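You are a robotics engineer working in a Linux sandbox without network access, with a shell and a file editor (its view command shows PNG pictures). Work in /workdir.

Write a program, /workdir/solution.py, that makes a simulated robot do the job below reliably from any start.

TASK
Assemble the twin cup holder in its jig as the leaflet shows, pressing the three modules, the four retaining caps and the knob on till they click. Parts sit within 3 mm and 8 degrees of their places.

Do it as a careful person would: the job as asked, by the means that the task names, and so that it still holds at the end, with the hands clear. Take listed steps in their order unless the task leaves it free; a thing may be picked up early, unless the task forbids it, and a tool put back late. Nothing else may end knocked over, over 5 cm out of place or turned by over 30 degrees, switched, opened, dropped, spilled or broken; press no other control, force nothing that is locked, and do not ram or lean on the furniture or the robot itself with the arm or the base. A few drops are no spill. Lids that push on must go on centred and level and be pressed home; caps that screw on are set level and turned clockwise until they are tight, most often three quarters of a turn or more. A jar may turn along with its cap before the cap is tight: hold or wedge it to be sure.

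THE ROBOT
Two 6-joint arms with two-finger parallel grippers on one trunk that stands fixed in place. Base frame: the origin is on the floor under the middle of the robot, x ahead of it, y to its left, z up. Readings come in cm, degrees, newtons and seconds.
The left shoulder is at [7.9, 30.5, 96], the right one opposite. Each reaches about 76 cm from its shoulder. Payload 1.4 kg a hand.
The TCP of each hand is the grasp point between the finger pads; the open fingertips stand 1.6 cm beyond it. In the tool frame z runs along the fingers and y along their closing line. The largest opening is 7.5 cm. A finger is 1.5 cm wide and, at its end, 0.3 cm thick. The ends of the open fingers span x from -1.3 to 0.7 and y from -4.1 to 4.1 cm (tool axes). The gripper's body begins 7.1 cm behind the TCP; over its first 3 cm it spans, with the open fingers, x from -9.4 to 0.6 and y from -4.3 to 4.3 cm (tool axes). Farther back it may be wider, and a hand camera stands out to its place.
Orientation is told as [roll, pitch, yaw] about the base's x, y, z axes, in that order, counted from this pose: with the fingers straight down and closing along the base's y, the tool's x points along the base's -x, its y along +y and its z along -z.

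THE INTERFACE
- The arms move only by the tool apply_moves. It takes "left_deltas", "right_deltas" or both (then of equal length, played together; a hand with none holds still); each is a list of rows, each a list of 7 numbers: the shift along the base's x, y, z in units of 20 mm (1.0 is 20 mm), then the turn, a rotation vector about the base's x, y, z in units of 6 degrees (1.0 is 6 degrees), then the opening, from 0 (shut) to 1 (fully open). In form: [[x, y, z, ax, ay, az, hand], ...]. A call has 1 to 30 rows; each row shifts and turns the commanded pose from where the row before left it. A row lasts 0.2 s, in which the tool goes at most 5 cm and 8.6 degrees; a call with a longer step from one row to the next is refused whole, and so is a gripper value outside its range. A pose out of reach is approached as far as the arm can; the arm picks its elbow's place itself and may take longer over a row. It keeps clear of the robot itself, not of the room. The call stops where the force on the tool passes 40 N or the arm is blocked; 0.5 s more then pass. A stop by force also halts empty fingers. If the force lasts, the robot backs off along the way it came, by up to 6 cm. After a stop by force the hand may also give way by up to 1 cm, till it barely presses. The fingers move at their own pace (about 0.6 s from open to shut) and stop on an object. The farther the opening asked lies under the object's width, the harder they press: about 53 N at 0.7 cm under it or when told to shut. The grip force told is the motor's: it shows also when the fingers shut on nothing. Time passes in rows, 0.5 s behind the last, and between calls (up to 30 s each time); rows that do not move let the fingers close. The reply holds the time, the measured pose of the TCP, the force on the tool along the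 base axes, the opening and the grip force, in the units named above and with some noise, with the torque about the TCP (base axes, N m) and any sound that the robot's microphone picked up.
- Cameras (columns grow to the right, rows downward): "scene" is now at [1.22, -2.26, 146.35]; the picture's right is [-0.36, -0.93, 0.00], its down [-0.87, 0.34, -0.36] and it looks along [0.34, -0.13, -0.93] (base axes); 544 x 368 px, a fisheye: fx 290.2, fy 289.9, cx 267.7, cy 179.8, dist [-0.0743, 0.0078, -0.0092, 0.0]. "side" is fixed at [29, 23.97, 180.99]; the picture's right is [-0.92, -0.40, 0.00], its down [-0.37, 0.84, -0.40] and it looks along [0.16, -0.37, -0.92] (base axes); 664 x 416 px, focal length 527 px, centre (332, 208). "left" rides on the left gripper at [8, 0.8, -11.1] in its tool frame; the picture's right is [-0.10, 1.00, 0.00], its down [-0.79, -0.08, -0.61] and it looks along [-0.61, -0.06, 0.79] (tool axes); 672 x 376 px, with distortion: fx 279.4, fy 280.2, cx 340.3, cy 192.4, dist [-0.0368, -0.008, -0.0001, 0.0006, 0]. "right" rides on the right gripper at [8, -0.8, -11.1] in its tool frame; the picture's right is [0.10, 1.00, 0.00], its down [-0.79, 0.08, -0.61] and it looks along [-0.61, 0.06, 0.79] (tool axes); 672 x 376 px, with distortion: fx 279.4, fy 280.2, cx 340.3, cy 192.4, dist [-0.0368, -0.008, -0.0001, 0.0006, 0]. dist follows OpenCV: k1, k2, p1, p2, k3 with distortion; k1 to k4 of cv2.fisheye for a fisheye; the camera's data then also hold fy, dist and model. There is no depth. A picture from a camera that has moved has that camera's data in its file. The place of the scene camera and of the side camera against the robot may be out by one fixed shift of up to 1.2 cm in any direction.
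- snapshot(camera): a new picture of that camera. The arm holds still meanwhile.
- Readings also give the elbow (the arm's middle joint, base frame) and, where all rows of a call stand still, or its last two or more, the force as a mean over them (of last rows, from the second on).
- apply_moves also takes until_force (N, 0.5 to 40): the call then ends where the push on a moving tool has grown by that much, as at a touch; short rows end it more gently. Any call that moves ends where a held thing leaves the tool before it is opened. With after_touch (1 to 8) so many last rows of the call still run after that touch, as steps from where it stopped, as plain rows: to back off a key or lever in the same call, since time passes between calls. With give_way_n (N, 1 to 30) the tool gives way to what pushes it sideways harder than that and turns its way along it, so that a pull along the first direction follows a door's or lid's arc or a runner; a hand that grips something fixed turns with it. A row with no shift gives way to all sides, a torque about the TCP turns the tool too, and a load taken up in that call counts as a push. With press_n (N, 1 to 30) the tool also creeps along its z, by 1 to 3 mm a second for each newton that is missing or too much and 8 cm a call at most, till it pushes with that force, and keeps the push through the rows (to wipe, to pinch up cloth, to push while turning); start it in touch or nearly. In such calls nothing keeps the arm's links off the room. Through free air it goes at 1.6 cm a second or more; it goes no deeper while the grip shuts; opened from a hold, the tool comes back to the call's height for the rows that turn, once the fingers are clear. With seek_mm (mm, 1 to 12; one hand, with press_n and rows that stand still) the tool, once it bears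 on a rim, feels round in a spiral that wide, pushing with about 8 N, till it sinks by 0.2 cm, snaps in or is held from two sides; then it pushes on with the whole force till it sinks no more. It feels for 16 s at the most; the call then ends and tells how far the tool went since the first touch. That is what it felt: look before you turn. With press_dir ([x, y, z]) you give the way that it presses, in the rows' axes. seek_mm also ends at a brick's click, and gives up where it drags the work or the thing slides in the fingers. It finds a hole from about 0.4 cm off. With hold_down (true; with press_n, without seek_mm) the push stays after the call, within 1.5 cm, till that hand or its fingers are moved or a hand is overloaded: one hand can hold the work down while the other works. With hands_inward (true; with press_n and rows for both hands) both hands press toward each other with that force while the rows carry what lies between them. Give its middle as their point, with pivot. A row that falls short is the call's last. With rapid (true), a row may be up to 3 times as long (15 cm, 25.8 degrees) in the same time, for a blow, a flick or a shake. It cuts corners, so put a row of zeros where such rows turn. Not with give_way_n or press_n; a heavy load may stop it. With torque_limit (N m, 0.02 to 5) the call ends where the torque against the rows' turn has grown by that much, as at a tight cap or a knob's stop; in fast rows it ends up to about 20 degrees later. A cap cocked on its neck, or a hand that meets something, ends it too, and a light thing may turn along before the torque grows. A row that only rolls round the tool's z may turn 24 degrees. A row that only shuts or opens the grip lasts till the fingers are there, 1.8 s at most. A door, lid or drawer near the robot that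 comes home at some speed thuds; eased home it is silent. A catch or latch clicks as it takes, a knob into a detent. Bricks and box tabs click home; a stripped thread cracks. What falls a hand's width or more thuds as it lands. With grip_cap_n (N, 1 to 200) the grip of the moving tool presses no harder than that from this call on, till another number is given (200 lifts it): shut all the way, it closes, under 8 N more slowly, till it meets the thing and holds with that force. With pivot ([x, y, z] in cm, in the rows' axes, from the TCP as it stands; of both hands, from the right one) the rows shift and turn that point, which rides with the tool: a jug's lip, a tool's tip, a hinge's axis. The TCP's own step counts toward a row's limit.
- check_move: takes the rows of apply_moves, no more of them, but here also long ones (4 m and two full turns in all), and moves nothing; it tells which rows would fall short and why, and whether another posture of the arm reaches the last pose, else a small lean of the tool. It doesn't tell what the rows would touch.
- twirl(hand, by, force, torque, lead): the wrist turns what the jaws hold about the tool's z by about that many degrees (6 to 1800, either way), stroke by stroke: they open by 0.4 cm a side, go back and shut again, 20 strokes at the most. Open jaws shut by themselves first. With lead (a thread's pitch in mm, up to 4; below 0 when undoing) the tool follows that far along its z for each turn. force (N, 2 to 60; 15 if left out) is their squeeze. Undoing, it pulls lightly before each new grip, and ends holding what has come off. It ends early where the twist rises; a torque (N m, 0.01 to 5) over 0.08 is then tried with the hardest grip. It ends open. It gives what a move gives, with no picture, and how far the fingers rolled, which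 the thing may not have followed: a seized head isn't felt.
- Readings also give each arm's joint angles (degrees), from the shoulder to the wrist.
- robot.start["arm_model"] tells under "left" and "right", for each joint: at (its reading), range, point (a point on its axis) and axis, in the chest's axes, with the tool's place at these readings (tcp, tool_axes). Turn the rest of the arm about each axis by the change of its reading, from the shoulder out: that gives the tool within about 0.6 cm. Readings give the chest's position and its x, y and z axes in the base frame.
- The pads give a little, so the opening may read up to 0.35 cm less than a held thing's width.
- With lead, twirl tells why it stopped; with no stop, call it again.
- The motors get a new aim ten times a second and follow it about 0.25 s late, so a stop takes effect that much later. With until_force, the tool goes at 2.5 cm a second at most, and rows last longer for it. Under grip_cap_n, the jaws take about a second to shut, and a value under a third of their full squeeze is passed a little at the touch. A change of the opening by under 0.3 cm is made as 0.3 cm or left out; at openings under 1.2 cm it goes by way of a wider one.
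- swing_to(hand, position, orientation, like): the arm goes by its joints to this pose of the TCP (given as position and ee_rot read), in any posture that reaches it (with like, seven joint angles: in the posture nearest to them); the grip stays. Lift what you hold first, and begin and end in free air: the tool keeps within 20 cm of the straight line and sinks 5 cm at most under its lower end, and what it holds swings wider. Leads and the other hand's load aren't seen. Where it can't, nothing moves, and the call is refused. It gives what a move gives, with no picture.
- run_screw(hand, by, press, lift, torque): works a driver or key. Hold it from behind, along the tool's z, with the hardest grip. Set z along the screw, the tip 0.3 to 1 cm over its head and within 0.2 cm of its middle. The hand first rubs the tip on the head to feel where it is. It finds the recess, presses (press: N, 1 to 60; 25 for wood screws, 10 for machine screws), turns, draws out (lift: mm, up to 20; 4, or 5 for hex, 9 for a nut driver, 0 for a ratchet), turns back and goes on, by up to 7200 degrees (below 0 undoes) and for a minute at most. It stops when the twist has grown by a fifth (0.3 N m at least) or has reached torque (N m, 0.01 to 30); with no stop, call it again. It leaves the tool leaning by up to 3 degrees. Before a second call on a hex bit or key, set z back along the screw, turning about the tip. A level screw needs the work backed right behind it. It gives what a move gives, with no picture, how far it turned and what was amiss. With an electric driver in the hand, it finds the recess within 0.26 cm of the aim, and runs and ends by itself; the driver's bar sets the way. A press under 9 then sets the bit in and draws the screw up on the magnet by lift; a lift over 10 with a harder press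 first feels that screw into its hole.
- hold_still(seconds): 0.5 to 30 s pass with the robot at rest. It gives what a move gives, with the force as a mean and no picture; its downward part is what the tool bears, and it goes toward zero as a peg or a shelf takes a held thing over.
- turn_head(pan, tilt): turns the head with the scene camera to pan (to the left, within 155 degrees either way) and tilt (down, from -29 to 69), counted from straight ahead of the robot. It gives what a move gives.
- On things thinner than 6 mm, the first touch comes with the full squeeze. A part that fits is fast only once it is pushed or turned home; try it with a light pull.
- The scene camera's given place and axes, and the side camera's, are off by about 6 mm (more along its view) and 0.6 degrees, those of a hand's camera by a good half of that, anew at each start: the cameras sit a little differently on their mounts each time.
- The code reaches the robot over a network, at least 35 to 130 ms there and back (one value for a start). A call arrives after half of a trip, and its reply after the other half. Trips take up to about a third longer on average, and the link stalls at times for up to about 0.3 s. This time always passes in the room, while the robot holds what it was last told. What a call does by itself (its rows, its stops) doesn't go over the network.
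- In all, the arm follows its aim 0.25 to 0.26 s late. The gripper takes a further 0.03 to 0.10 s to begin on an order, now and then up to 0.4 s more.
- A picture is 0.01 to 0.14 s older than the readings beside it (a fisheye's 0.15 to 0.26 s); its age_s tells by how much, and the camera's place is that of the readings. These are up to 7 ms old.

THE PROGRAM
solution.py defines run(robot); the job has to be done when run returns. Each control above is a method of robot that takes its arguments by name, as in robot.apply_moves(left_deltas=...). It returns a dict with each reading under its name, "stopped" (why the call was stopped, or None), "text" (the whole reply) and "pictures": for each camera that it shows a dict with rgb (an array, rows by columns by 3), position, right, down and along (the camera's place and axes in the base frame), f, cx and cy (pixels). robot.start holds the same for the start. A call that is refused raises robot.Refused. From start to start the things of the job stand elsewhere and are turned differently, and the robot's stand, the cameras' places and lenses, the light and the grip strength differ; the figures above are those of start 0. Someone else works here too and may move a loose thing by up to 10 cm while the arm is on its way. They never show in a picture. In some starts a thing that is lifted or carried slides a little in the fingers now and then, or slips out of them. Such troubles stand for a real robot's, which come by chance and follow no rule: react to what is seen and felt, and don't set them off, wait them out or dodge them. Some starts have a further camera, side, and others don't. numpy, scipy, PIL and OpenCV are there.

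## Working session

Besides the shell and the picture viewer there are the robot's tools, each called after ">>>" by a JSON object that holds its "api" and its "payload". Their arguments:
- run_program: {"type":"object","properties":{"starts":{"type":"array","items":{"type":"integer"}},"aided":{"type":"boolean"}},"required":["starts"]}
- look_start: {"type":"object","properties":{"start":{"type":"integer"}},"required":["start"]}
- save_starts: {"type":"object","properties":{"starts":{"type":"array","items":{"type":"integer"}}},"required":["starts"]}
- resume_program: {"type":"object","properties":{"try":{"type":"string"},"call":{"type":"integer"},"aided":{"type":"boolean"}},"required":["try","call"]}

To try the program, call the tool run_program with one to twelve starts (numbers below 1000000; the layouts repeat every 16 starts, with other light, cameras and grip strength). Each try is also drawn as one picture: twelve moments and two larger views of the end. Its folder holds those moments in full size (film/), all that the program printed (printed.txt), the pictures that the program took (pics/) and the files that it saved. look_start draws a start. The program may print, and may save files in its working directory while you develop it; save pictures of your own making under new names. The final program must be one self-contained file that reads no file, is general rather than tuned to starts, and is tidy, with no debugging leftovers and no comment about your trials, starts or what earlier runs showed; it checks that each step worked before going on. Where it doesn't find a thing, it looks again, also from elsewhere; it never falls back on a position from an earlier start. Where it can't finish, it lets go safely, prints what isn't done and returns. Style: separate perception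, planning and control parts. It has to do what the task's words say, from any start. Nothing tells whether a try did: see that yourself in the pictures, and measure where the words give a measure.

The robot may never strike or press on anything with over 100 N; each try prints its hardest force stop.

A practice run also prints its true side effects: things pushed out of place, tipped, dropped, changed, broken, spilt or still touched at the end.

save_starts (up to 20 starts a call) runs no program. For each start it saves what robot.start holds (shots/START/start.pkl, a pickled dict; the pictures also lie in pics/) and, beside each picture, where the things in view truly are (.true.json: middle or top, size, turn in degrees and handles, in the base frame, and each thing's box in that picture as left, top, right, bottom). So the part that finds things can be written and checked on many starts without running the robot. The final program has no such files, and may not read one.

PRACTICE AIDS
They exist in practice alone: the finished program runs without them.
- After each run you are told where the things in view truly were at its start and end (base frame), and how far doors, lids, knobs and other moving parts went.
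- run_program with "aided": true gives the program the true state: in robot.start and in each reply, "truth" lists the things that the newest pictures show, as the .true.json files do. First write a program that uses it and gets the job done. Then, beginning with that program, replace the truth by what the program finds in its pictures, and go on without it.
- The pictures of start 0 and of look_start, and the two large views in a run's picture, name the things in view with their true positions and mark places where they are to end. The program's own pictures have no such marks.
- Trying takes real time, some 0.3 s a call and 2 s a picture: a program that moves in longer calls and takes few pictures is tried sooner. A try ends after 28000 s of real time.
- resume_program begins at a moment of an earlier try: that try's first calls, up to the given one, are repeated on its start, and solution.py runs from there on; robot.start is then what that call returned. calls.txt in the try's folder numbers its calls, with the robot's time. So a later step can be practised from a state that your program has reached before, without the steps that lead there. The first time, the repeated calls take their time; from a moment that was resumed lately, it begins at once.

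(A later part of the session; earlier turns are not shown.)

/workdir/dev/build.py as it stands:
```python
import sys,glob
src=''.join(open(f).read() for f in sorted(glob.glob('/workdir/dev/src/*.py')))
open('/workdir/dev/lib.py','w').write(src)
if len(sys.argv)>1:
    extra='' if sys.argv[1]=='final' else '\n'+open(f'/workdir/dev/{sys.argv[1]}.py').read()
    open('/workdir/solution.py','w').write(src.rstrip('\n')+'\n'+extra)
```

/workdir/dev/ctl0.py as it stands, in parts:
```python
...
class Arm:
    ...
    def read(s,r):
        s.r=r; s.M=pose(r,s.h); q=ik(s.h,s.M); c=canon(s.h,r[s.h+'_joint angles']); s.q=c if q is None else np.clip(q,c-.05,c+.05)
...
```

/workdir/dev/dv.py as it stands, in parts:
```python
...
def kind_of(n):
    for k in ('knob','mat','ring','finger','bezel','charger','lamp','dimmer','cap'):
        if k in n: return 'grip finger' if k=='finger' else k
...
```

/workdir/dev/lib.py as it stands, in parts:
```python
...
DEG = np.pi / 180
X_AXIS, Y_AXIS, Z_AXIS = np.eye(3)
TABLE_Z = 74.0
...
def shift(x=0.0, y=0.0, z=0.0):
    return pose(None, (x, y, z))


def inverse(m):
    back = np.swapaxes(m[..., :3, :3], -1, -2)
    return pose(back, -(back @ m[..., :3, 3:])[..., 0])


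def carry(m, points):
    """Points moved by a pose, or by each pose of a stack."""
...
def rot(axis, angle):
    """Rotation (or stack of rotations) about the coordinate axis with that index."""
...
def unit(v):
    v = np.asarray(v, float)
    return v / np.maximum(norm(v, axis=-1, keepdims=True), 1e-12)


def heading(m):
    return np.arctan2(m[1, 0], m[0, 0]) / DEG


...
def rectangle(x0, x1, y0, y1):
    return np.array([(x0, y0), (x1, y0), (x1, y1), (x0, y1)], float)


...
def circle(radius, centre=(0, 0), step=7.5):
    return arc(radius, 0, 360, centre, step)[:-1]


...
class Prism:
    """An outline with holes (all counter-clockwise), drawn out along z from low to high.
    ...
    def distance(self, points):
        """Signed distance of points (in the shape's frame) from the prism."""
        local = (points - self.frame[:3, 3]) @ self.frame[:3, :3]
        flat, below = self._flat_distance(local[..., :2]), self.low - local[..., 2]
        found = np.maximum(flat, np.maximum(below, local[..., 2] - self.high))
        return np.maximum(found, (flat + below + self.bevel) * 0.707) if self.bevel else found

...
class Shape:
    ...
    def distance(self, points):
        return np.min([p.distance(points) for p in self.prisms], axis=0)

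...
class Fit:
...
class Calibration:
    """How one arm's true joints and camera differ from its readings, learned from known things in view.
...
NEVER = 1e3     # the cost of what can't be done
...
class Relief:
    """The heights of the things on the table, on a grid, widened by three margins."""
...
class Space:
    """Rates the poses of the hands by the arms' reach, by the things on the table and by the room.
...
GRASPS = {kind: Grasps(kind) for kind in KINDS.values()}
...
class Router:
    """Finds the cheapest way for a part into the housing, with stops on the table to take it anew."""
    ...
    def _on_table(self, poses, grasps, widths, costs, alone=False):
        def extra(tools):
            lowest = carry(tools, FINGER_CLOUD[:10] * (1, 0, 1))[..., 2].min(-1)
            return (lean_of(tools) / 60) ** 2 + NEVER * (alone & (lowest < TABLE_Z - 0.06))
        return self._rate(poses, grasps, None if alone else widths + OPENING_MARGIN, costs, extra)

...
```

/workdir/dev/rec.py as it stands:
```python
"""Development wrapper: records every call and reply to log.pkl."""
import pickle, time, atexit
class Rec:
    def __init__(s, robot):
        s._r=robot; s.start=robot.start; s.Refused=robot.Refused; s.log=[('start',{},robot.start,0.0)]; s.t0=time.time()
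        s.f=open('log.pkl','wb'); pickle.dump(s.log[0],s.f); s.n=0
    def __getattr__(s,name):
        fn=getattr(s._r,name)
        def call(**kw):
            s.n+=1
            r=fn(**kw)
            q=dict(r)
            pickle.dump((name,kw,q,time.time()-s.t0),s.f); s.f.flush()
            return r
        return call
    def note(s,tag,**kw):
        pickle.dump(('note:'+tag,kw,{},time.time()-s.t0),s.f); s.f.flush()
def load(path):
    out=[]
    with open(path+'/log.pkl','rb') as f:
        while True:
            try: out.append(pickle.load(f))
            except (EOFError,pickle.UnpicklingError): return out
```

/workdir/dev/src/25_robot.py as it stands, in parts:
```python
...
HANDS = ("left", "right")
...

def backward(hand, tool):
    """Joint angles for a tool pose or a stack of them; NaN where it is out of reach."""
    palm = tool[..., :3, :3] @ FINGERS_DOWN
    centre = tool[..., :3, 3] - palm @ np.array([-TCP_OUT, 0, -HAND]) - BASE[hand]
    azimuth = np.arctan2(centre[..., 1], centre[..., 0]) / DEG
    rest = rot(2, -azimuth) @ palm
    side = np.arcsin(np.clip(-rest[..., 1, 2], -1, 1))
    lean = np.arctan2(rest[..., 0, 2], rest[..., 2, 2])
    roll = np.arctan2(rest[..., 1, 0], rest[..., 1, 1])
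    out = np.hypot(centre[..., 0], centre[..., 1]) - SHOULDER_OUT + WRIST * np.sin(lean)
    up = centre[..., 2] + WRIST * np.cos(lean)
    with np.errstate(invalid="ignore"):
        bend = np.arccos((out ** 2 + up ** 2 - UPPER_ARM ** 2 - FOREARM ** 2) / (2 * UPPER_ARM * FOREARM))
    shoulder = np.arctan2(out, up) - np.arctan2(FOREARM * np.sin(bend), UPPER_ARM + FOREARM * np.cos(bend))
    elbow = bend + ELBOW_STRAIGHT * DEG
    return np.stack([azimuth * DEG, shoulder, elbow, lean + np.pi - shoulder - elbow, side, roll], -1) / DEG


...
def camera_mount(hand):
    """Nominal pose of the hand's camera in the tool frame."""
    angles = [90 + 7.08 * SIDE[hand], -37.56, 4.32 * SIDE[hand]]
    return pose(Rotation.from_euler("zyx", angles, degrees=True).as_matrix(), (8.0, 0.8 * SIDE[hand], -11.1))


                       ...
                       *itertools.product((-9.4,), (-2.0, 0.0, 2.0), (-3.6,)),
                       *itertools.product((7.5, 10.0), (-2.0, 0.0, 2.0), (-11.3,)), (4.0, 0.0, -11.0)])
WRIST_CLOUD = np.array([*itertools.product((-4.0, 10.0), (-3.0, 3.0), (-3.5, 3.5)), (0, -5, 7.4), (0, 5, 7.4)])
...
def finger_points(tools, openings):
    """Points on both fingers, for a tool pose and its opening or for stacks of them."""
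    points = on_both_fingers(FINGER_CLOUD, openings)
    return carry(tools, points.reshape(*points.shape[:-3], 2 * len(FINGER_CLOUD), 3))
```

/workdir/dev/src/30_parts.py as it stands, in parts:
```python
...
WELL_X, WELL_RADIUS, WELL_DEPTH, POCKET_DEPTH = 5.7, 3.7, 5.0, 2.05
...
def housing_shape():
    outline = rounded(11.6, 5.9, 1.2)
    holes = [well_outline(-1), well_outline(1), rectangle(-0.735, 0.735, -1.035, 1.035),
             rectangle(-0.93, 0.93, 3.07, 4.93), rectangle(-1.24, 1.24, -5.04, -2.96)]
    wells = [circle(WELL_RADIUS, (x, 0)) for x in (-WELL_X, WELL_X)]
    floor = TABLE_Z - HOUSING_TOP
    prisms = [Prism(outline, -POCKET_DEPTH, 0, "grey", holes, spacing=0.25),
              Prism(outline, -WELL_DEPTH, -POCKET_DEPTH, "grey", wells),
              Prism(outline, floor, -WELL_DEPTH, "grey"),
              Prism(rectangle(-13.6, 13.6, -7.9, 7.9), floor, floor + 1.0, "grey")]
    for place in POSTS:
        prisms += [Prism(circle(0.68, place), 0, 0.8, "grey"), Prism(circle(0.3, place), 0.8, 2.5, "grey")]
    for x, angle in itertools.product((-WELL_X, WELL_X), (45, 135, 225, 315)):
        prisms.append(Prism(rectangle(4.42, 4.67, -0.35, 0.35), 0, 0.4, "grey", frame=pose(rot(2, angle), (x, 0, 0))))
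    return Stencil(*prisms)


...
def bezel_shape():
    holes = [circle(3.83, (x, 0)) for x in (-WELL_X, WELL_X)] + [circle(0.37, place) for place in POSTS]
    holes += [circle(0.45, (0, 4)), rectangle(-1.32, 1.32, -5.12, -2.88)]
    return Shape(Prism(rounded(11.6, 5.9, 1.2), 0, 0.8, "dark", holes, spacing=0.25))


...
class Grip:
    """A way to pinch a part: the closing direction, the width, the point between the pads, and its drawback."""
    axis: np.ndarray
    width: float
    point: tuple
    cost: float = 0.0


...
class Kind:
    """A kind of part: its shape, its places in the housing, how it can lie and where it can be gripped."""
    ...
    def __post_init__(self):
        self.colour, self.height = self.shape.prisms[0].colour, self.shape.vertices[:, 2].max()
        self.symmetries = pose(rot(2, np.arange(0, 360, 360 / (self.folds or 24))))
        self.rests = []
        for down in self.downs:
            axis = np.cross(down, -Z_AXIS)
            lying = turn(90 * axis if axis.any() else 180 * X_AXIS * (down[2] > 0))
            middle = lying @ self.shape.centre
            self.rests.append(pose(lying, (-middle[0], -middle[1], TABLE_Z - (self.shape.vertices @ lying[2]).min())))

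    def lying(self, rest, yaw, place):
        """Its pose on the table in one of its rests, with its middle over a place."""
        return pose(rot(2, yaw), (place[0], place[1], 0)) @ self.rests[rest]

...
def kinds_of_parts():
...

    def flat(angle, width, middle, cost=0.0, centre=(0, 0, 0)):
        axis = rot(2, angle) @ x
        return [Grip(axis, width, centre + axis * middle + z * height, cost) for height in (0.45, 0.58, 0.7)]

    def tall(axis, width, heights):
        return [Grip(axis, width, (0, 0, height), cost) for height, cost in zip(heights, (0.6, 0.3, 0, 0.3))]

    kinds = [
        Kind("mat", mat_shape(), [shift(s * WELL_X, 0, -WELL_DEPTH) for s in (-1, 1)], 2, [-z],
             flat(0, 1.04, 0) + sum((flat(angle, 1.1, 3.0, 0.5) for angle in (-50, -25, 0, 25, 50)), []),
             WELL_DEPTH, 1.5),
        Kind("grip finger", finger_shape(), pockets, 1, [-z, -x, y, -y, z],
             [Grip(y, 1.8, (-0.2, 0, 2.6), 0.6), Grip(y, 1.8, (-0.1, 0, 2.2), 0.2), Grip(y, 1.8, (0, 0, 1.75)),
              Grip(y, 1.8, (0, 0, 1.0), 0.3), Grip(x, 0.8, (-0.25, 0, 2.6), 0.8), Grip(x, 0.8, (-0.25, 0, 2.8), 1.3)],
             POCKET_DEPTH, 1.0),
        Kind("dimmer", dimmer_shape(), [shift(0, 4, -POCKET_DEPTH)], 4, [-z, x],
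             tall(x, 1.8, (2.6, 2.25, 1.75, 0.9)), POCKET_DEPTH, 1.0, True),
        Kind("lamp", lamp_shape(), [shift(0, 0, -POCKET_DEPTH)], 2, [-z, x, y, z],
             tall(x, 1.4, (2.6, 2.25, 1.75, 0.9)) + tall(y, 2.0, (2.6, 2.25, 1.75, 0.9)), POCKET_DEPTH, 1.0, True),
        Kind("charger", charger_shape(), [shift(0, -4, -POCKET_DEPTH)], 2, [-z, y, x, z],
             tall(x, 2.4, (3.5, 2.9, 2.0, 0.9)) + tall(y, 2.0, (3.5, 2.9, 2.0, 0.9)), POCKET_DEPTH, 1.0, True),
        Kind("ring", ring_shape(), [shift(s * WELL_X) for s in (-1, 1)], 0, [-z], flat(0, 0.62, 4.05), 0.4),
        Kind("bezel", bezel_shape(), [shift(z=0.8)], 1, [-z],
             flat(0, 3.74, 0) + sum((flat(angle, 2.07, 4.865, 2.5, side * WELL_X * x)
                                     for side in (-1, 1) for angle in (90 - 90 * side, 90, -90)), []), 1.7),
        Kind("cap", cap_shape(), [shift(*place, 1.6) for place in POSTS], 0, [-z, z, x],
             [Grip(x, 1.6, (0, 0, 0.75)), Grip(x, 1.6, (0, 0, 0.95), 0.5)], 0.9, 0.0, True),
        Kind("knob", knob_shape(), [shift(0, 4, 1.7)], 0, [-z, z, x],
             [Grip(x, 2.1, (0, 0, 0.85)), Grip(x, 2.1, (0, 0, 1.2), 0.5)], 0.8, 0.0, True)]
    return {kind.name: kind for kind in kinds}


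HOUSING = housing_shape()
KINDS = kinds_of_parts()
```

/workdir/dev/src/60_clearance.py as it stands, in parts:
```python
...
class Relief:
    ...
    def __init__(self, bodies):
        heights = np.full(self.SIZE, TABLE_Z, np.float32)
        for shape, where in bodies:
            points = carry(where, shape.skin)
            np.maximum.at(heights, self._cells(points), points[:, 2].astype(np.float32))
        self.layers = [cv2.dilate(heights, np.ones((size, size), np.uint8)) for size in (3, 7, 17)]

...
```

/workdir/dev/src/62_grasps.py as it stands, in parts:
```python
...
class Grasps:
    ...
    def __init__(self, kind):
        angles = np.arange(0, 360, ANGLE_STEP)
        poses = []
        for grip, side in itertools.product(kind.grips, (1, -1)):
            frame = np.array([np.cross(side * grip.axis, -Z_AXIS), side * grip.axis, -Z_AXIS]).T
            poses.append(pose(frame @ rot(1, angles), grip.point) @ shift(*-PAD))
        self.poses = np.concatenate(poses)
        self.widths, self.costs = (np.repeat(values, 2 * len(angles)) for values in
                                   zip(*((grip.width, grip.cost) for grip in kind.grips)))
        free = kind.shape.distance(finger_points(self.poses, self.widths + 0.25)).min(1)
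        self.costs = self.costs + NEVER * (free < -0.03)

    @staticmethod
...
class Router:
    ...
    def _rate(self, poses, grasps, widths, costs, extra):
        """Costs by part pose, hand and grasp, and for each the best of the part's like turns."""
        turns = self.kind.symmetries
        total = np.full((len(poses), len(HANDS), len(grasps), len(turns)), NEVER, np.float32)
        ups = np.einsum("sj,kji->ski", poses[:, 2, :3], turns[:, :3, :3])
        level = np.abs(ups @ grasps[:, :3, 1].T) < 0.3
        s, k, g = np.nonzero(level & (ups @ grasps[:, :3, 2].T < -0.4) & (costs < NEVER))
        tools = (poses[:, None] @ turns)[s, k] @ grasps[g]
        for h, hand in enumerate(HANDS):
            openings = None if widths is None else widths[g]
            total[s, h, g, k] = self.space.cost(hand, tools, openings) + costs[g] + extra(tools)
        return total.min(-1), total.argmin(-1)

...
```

```bash
cd /workdir/dev; cat dv.py plan_test.py shots.py exp_fric.py
```

```text
"""Development helpers."""
import sys; sys.path.insert(0,'/workdir/dev')
from lib import *
from shots import shots
import rec, pickle, time
np.set_printoptions(precision=2,suppress=True,linewidth=170)
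def gam(im,g=0.6): return (255*(im/255.)**g).astype('u1')
def save(im,f='/tmp/a.png'): cv2.imwrite(f,np.ascontiguousarray(im[...,::-1]))
def told(r,h): return pose(Rotation.from_euler('xyz',r[h+'_ee_rot'],degrees=True).as_matrix()@FINGERS_DOWN,r[h+'_position'])
def tiles(ims,cols):
    ims=list(ims)
    while len(ims)%cols: ims.append(ims[0]*0)
    return np.vstack([np.hstack(ims[i:i+cols]) for i in range(0,len(ims),cols)])
def crop(pic,centre,half,size=300,marks=(),text='',g=.7):
    """zoomed crop round a 3-D point; marks: list of (points3d, colour)"""
    c=pic.project(np.array(centre,float)); w=half*280/norm(centre-pic.pose[:3,3]); k=size/(2*w)
    M=np.array([[k,0,size/2-k*c[0]],[0,k,size/2-k*c[1]]]); im=cv2.warpAffine(gam(pic.rgb,g),M,(size,size),flags=cv2.INTER_CUBIC)
    for P,col in marks:
        if len(P):
            for u in pic.project(P)@M[:,:2].T+M[:,2]:
                if np.abs(u).max()<5000: cv2.circle(im,(int(u[0]*8),int(u[1]*8)),8,col,-1,cv2.LINE_AA,3)
    for i,t in enumerate(text.split('\n')): cv2.putText(im,t,(3,12+13*i),0,.42,(255,255,0),1,cv2.LINE_AA)
    return im
def marks(pic,shape,where,col=(255,0,255),others=()): return (carry(where,shape.points[edges_in_view(pic,shape,where,others)]),col)
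def upright(pic,centre,half,size=300,marks=(),text='',g=.7,up=(0,0,1),gain=1.):
    """virtual pinhole view aimed at a 3-D point, with 'up' upward"""
    centre=np.array(centre,float); e=pic.pose[:3,3]; z=unit(centre-e); x=unit(np.cross(z,up)); y=np.cross(z,x); d=norm(centre-e)
    u=(np.arange(size)-size/2+.5)/size*2*half; P=centre+u[None,:,None]*x+u[:,None,None]*y
    im=gam(np.clip(pic.sample(pic.rgb,pic.project(P),cv2.INTER_CUBIC)*gain,0,255),g)
    for Q,col in marks:
        if len(Q):
            v=np.asarray(Q)-e; v=np.c_[v@x,v@y]/(v@z)[:,None]*d/half*size/2+size/2-.5
            for w in v:
                if np.abs(w).max()<5000: cv2.circle(im,(int(w[0]*8),int(w[1]*8)),7,col,-1,cv2.LINE_AA,3)
    for i,t in enumerate(text.split('\n')): cv2.putText(im,t,(3,12+13*i),0,.42,(255,255,0),1,cv2.LINE_AA)
    return im
def escore(pic,shape,where,others=(),cap=.08,mean=False):
    i=edges_in_view(pic,shape,where,others)
    if len(i)<2: return 0.
    px,n=pic.normals(carry(where,shape.points[i]),shape.tangents[i]@where[:3,:3].T)
    o,s,l=pic.edge_strength(px,n,1); v=np.sqrt(np.minimum(s[:,len(o)//2]/l.mean(1),3*cap)/cap)
    return v.mean() if mean else v.sum()
def scan(make,P,views,keys,span,n=9,rounds=2,refit=None,mean=True):
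    P=dict(P)
    for r in range(rounds):
        for k in keys:
            sp=(span[k] if isinstance(span,dict) else span)/(1+r); xs=P[k]+np.linspace(-sp,sp,n); sc=[]
            for x in xs:
                sh=make({**P,k:x}); sc.append(sum(escore(p,sh,w,mean=mean) for p,w in views))
            sc=np.array(sc); j=int(np.clip(sc.argmax(),1,n-2)); c=np.polyfit(xs[j-1:j+2]-xs[j],sc[j-1:j+2],2)
            P[k]=float(xs[j]+np.clip(-c[1]/2/min(c[0],-1e-9),-sp/4,sp/4))
        if refit: views=refit(make(P),views)
        print({k:round(v,3) for k,v in P.items()},flush=True)
    return P,views
MASK=np.zeros((376,672),'u1')
cv2.fillPoly(MASK,[np.array([[120,305],[160,245],[262,148],[276,150],[264,300],[345,296],[345,335],[405,335],[408,165],[422,162],[545,300],[480,376],[130,376]])],1)
def load_views(run):
    """pictures of a data run with their readings; housing pose"""
    L=rec.load('/workdir/runs/'+run); H=[kw['H'] for n,kw,r,t in L if n=='note:H'][0]; start=L[0][2]
    return [s for s in shots(run)],H,start
def calibrate(run,h,verbose=False):
    S,H,start=load_views(run); S=[s for s in S if s['cam']==h]
    cal=Calibration(h,fit_camera_mount(Picture(start['pictures'][h]),camera_mount(h),7.5)); out=[]
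    for s in S:
        n=s['note']; p=Picture(s['pic'],n['tool']@cal.mount); p.cover_hand(n['tool'],n['width']); f=fit_housing(p,H,.5 if len(out)>2 else 1.5)
        s['p']=p; s['f']=f; s['ok']=f.support>.75 and f.count>200
        if s['ok']:
            e=gap(cal.tool(n['q'],n['trend']),H@inverse(f.pose)@p.pose@inverse(cal.camera())); cal.learn(n['q'],n['trend'],p,f,H); s['pred']=e; out.append(s)
    for s in S:
        n=s['note']; s['model']=cal.tool(n['q'],n['trend'])@cal.camera()
        if s['ok']: s['true']=H@inverse(s['f'].pose)@s['p'].pose; s['res']=gap(s['model']@inverse(cal.camera()),s['true']@inverse(cal.camera()))
    return cal,S,H,start
def kind_of(n):
    for k in ('knob','mat','ring','finger','bezel','charger','lamp','dimmer','cap'):
        if k in n: return 'grip finger' if k=='finger' else k
def pic_of(v,key='pose'):
    p=Picture(v['pic'],v[key]); p.cover_hand(v[key]@inverse(v['model'])@v['tool'],v['width']); return p
def plot(series,xr,yr,size=(260,240),title=''):
    """series: list of (x,y,colour[,line])"""
    w,h=size; im=np.full((h,w,3),255,'u1'); X=lambda x:(np.asarray(x)-xr[0])/(xr[1]-xr[0])*w; Y=lambda y:h-(np.asarray(y)-yr[0])/(yr[1]-yr[0])*h
    for r,f,vert in ((xr,X,1),(yr,Y,0)):
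        st=10**np.floor(np.log10((r[1]-r[0])/2.5)); st*=5 if (r[1]-r[0])/st>20 else 2 if (r[1]-r[0])/st>10 else 1
        for v in np.arange(np.ceil(r[0]/st)*st,r[1],st):
            c=int(f(v)); col=(120,)*3 if abs(v)<1e-9 else (220,)*3
            cv2.line(im,(c,0),(c,h),col) if vert else cv2.line(im,(0,c),(w,c),col)
            cv2.putText(im,f'{v:.3g}' if abs(v)>1e-9 else '0',(c+1,h-3) if vert else (1,c-1),0,.3,(0,0,0),1,cv2.LINE_AA)
    for s in series:
        P=np.c_[X(s[0]),Y(s[1])].clip(-1000,3000)
        if len(s)>3: cv2.polylines(im,[np.int32(P*8)],False,s[2],1,cv2.LINE_AA,3)
        for p in P: cv2.circle(im,(int(p[0]*8),int(p[1]*8)),14,s[2],-1,cv2.LINE_AA,3)
    cv2.putText(im,title,(25,12),0,.42,(0,0,0),1,cv2.LINE_AA); cv2.rectangle(im,(0,0),(w-1,h-1),(0,0,0)); return im
from dv import *
from scipy.optimize import linear_sum_assignment
lay=pickle.load(open('lay.pkl','rb')); rng=np.random.default_rng(0)
def cals():
    out={}
    for h in HANDS:
        c=Calibration(h,Fit(camera_mount(h),1,1,np.eye(6))); c.values[9:15]=rng.normal(0,1,6)*[1,.6,.5,2.5,2,2]; out[h]=c
    return out
for st in map(int,sys.argv[1:]):
    H,P=lay[st]; H=H.copy(); H[2,3]=HOUSING_TOP; C=cals(); parts=[]; t0=time.time()
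    for k,c,yaw,size in P:
        K=KINDS[kind_of(k)]; parts.append([K,K.lying(1 if K.name in('dimmer','lamp','charger') else 0,yaw,c),None])
    if KINDS['cap'] in [p[0] for p in parts]: pass
    ground=np.vstack([carry(w,K.shape.vertices)[:,:2] for K,w,_ in parts]+[carry(H,HOUSING.vertices)[:,:2]]); line=[]
    air=np.vstack([ground,H[:2,3]+circle(20,step=30)])
    def router(p): return Router(p[0],Space(Relief([(HOUSING,H)]+[(o[0].shape,o[1]) for o in parts if o is not p]),air,C),ground,H)
    for K in KINDS.values():
        mine=[p for p in parts if p[0] is K]; free=list(range(len(K.places)))
        while mine:
            M=np.minimum([router(p).direct_costs(p[1],free) for p in mine],15) if len(mine)>1 else np.zeros((1,1))
            r,c=linear_sum_assignment(M); i=M[r,c].argmin(); p=mine.pop(r[i]); places=[free[c[i]]] if M[r,c][i]<15 and len(M)>1 else free; txt=''
            for n in range(5):
                m=router(p).first_move(p[1],places)
                if m.cost>=NEVER: txt+=f' FAIL({p[1][0,3]:.0f},{p[1][1,3]:.0f})'; p[1]=H@K.places[places[0]]; free.remove(places[0]); break
                txt+=f' {m.hand[0].upper()}{lean_of(p[1]@m.grasp):.0f}>{lean_of(m.goal@m.grasp):.0f}'+(f'[{m.cost:.0f}]' if n==0 else '')
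                p[1]=m.goal
                if m.place is not None: free.remove(m.place); txt+=f'^{m.release}' if m.release else ''; break
                rest=int(np.argmin([m.goal[2,:3]@d for d in K.downs])); up=K.rests[rest]; R=m.goal[:3,:3]@up[:3,:3].T
                p[1]=K.lying(rest,np.degrees(np.arctan2(R[1,0]-R[0,1],R[0,0]+R[1,1])),carry(m.goal,K.shape.centre))
            line.append(K.name[:4]+txt)
    print(st,f'{time.time()-t0:.0f}s',' |'.join(line),flush=True)
import rec, numpy as np
def shots(run):
    """(tag, picture, last reading, note) for every snapshot of a run."""
    out=[]; last=None; tag=''; nk={}
    for n,kw,r,t in rec.load('/workdir/runs/'+run):
        if n.startswith('note:'): tag=n[5:]; nk=kw
        elif n=='snapshot': out.append(dict(tag=tag,cam=kw['camera'],pic=r['pictures'][kw['camera']],r=last,note=nk,truth=r.get('truth')))
        elif 't' in r: last=r
    return out
import sys,time,pickle
np.set_printoptions(precision=2,suppress=True,linewidth=170)
def run(robot):
    h='right'; a=Arm(robot,h); a.take_over(); out=open('out.txt','w')
    home=backward(h,pose(attitude(0,20),(54,-24,88))); a.glide([home])
    def go(aims): a._send(a._rows([forward(h,q) for q in aims])); return a.q
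    A=home-2.; B=home+2.
    for name,n,rest in (('1row',1,1),('1row long rest',1,6),('8rows',8,1)):
        Q=np.array([[go([u+(v-u)*t for t in np.arange(1,n+1)/n]+[v]*rest) for u,v in ((A,B),(B,A))] for i in range(9)])[1:]
        print(name,'lag+',(B-Q[:,0]).mean(0),Q[:,0].std(0),'lag-',(A-Q[:,1]).mean(0),Q[:,1].std(0),file=out)
        print(np.c_[B-Q[:,0],A-Q[:,1]],file=out)
    for k in range(2):
        go([A,A]); print('ratchet',file=out); print(B-go([A+(B-A)*t for t in np.arange(1,9)/8]),file=out)
        for i in range(5): print(B-go([B]*(1 if k else 6)),file=out)
    a.glide([backward(h,pose(attitude(0,0),(30,-33,99)))])
```

View /workdir/start0/pics/000_scene.png

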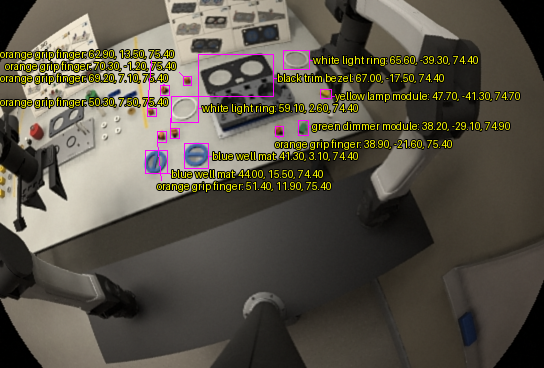

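```bash
cd /workdir/dev
python - <<'E'
import re
p='src/30_parts.py'; s=open(p).read()
s=s.replace('Prism(rectangle(-13.6, 13.6, -7.9, 7.9), floor, floor + 1.0, "grey")','Prism(rectangle(-12.4, 12.4, -6.7, 6.7), floor, floor + 0.4, "grey")')
s=s.replace('''             flat(0, 3.74, 0) + sum((flat(angle, 2.07, 4.865, 2.5, side * WELL_X * x)
                                     for side in (-1, 1) for angle in (90 - 90 * side, 90, -90)), []), 1.7),''',
'''             flat(0, 3.74, 0) + sum((flat(angle, 2.07, 4.865, 2.5, side * WELL_X * x)
                                     for side in (-1, 1) for angle in (90 - 90 * side, 90, -90)), [])
             + sum((flat(skew, 2.07 + abs(skew) / 33, 0, 3 + abs(skew) / 6, side * 10.565 * x)
                    for side in (-1, 1) for skew in (-24, -16, -8, 8, 16, 24)), []), 1.7),''')
open(p,'w').write(s)
p='src/25_robot.py'; s=open(p).read()
s=s.replace('''def backward(hand, tool):
    """Joint angles for a tool pose or a stack of them; NaN where it is out of reach."""''','''def backward(hand, tool, least_bend=None):
    """Joint angles for a tool pose or a stack of them.

    Out of reach they are NaN or, if the elbow's least bend is given, those that come nearest.
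    """''')
s=s.replace('''    shoulder = np.arctan2(out, up)''','''    if least_bend is not None:
        bend = np.fmax(bend, least_bend * DEG)
    shoulder = np.arctan2(out, up)''')
s=s.replace('''*itertools.product((7.5, 10.0), (-2.0, 0.0, 2.0), (-11.3,)), (4.0, 0.0, -11.0)])''','''*((x, y, z) for x, z in ((7.2, -11.5), (8.8, -10.5), (10.0, -12.1)) for y in (-1.9, 0, 1.9)),
                       (4.0, 0.0, -11.0)])''')
open(p,'w').write(s)
E
python build.py; cat > bz.py <<'E'
from dv import *
lay=pickle.load(open('lay.pkl','rb'))
C={h:Calibration(h,Fit(camera_mount(h),1,1,np.eye(6))) for h in HANDS}
K=KINDS['bezel']; G=GRASPS[K]
for st in range(16):
    H,P=lay[st]; H=H.copy(); H[2,3]=80; parts=[(KINDS[kind_of(k)],KINDS[kind_of(k)].lying(0,yaw,c)) for k,c,yaw,size in P]
    ground=np.vstack([carry(w,k.shape.vertices)[:,:2] for k,w in parts]+[carry(H,HOUSING.vertices)[:,:2]]); air=np.vstack([ground,H[:2,3]+circle(20,step=30)])
    B=[w for k,w in parts if k is K][0]
    bodies=[(HOUSING,H)]+[(k.shape,w) for k,w in parts if k.name in('cap','knob')]+[(k.shape,H@p) for k in list(KINDS.values())[:6] for p in k.places]
    r=Router(K,Space(Relief(bodies),air,C),ground,H); t=r._on_table(B[None],G.poses,G.widths,G.costs)[0][0]
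    t=t.reshape(2,len(K.grips)//3,-1).min(2); rel=inverse(H)@B
    print(st,H[:2,3].round(0),rel[:2,3].round(0),round(heading(rel)),' '.join(f'{"LR"[h]}{g}:{t[h,g]:.0f}' for h,g in zip(*np.nonzero(t<NEVER))))
E
python bz.py
```

```text
0 [ 51. -17.] [ 0. 16.] 0 R17:7 R18:8
1 [50. -7.] [ 1. 17.] -8 R18:7
2 [50. -8.] [-2. 20.] -2 L9:7
3 [ 50. -14.] [-3. 15.] -1 
4 [50. -6.] [ 5. 16.] 167 R1:5 R2:3 R5:5 R10:6 R11:6 R12:7
5 [ 50. -13.] [-1. 19.] 4 
6 [ 50. -13.] [ 1. 17.] -6 R6:5 R17:8 R18:7
7 [ 51. -13.] [ 1. 19.] -1 
8 [ 51. -13.] [-0. 16.] -8 
9 [ 50. -14.] [-3. 18.] 1 L9:6
10 [ 50. -23.] [ 0. 18.] -3 R18:10
11 [ 51. -13.] [-1. 17.] 4 R17:9
12 [ 50. -12.] [ 1. 17.] 0 R17:6 R18:8
13 [ 51. -14.] [-5. 14.] 2 L9:5 R4:4
14 [50. -7.] [ 1. 19.] 13 R4:4 R16:5
15 [ 49. -12.] [-0. 18.] 2 R18:8
```

```bash
cd /workdir/dev; python - <<'E'
p='src/30_parts.py'; s=open(p).read()
a=s.index('    def flat(angle'); b=s.index('    def tall(')
s=s[:a]+'''    def rim(angles, radius, width, cost, centre=(0, 0, 0)):
        return [Grip(rot(2, angle) @ x, width, rot(2, angle) @ x * radius + centre, cost) for angle in angles]

    def askew(grip, axis, angles):
        """The grip with its closing line turned; friction keeps the part from turning into line."""
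        return [Grip(rot(axis, angle) @ grip.axis, grip.width + abs(angle) / (33 if axis == 2 else 120), grip.point,
                     grip.cost + abs(angle) / 6) for angle in angles]

'''+s[b:]
s=s.replace('''    kinds = [
        Kind("mat"''','''    webs = [Grip(x, 3.74, (0, 0, 0))] + askew(Grip(y, 0.78, (0, -5.51, 0), 3.0), 0, (0, 5, 10, 15, 20))
    for u in (-1, 1):
        webs += askew(Grip(x, 2.07, (10.565 * u, 0, 0), 3.5), 2, (0, -10, 10, -20, 20))
        for v in (-1, 1):
            webs += askew(Grip(y, 2.07, (WELL_X * u, 4.865 * v, 0), 3.0), 0, (0, -6 * v, -12 * v))

    kinds = [
        Kind("mat"''')
s=s.replace('''flat(0, 1.04, 0) + sum((flat(angle, 1.1, 3.0, 0.5) for angle in (-50, -25, 0, 25, 50)), []),
             WELL_DEPTH, 1.5),''','''[Grip(x, 1.04, (0, 0, 0)), *rim((-50, -25, 0, 25, 50), 3.0, 1.1, 0.5)], WELL_DEPTH, 1.5),''')
s=s.replace('flat(0, 0.62, 4.05), 0.4)','rim([0], 4.05, 0.6, 0.0), 0.4)')
a=s.index('        Kind("bezel"'); b=s.index('        Kind("cap"')
s=s[:a]+'        Kind("bezel", bezel_shape(), [shift(z=0.8)], 1, [-z], webs, 1.7),\n'+s[b:]
s=s.replace('''        self.symmetries =''','''        self.flat = self.height < 1
        self.symmetries =''')
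s=s.replace('''the point between the pads, and its drawback."""''','''the point between the pads, and its drawback.

    Flat parts are pinched as low as the table allows, whatever the height of that point.
    """''')
open(p,'w').write(s)
p='src/62_grasps.py'; s=open(p).read()
s=s.replace('''            frame = np.array([np.cross(side * grip.axis, -Z_AXIS), side * grip.axis, -Z_AXIS]).T
''','''            ahead = unit(np.cross(side * grip.axis, -Z_AXIS))
            frame = np.array([ahead, side * grip.axis, np.cross(ahead, side * grip.axis)]).T
''')
s=s.replace('''        free = kind.shape.distance(finger_points(self.poses, self.widths + 0.25)).min(1)
        self.costs = self.costs + NEVER * (free < -0.03)
''','''        if kind.flat:
            self.poses[:, 2, 3] += 0.06 - finger_points(self.poses, self.widths)[..., 2].min(1)
        free = kind.shape.distance(finger_points(self.poses, self.widths + 0.4)).min(1)
        self.costs = self.costs + NEVER * (free < -0.03)
''')
s=s.replace("level = np.abs(ups @ grasps[:, :3, 1].T) < 0.3","level = np.abs(ups @ grasps[:, :3, 1].T) < 0.4")
open(p,'w').write(s)
p='src/60_clearance.py'; s=open(p).read()
s=s.replace("heights = np.full(self.SIZE, TABLE_Z, np.float32)","heights = np.full(self.SIZE, TABLE_Z - 0.1, np.float32)      # the soft arm may graze the table")
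open(p,'w').write(s)
E
sed -i 's|t=t.reshape(2,len(K.grips)//3,-1).min(2)|t=t.reshape(2,len(K.grips),-1).min(2)|' bz.py; python build.py; python bz.py; python plan_test.py 0 3 5 10
```

```text
0 [ 51. -17.] [ 0. 16.] 0 R3:8 R13:8 R21:7 R24:6
1 [50. -7.] [ 1. 17.] -8 R21:7 R24:7
2 [50. -8.] [-2. 20.] -2 L7:8 R4:8 R5:7 R24:9
3 [ 50. -14.] [-3. 15.] -1 L7:9
4 [50. -6.] [ 5. 16.] 167 R6:6 R8:7 R10:7 R14:3 R15:6 R25:6
5 [ 50. -13.] [-1. 19.] 4 R4:7 R5:7
6 [ 50. -13.] [ 1. 17.] -6 R2:7 R4:8 R13:7 R21:7 R22:6 R23:5 R24:6
7 [ 51. -13.] [ 1. 19.] -1 R4:7 R5:7
8 [ 51. -13.] [-0. 16.] -8 R2:6 R13:9 R23:6 R24:6
9 [ 50. -14.] [-3. 18.] 1 L7:7 R3:6 R4:7 R13:6 R24:6
10 [ 50. -23.] [ 0. 18.] -3 R3:7 R4:6 R5:7 R13:7 R21:9 R24:7
11 [ 51. -13.] [-1. 17.] 4 
12 [ 50. -12.] [ 1. 17.] 0 R3:8 R4:9 R13:7 R21:7 R24:6
13 [ 51. -14.] [-5. 14.] 2 L7:6 R17:5
14 [50. -7.] [ 1. 19.] 13 R5:8 R17:5 R19:6
15 [ 49. -12.] [-0. 18.] 2 R3:6 R4:7 R5:7 R13:7 R21:8 R24:6
0 5s mat R10>10[1]^1.0 |mat L0>0[6] R10>10^1.0 |grip R10>10[1]^1.0 |grip R35>35[4]^1.0 |grip L35>35[5] |grip L50>50[9] |grip L50>50[8] R20>20^1.0 |grip FAIL(71,-1) |dimm R25>55[9] R15>15^1.0 |lamp R10>10[14] R50>35 R10>10^1.0 |char R25>60[9] R10>10^0.5 |ring R30>30[2] |ring L35>35[3] |beze R12>12[11] |cap R10>10[0] |knob R15>15[0]
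3 3s mat R25>25[2]^1.0 |mat L35>35[4]^1.5 |grip R35>35[3]^1.0 |grip L30>30[4] |grip L45>45[6]^1.0 |grip L40>40[8] |grip L20>20[7] R10>10^1.0 |grip L50>50[10] R15>15^1.0 |dimm FAIL(67,-37) |lamp FAIL(76,-38) |char R25>55[8] R10>10^0.5 |ring R15>15[0] |ring L40>40[4] |beze L45>45[18] |cap R10>10[0] |knob R40>40[4]
5 6s mat R30>30[3]^1.5 |mat FAIL(79,16) |grip R20>20[1]^1.0 |grip R20>20[2] |grip R30>30[2]^1.0 |grip L20>20[4] |grip L40>40[5]^1.0 |grip L45>45[9]^1.0 |dimm R0>0[14] R50>35 R15>15^1.0 |lamp R25>25[15] R50>35 R10>10^1.0 |char R0>0[13] R50>35 R10>10^0.5 |ring R35>35[3] |ring L40>40[4] |beze FAIL(69,-12) |cap R10>10[0] |knob R15>15[0]
10 5s mat R15>15[1]^1.0 |mat R30>30[3]^1.5 |grip R10>10[1]^1.0 |grip R10>10[1]^1.0 |grip R15>15[1]^1.0 |grip R35>35[6]^1.0 |grip L10>10[6] R10>10^1.0 |grip L45>45[9] |dimm R10>10[17] L50>35 R10>10^1.0 |lamp R45>35[10] R10>10^1.0 |char R50>30[11] R10>10^0.5 |ring R45>45[5] |ring R45>45[6] |beze R13>13[12] |cap R40>40[6] |knob R15>15[0]
```

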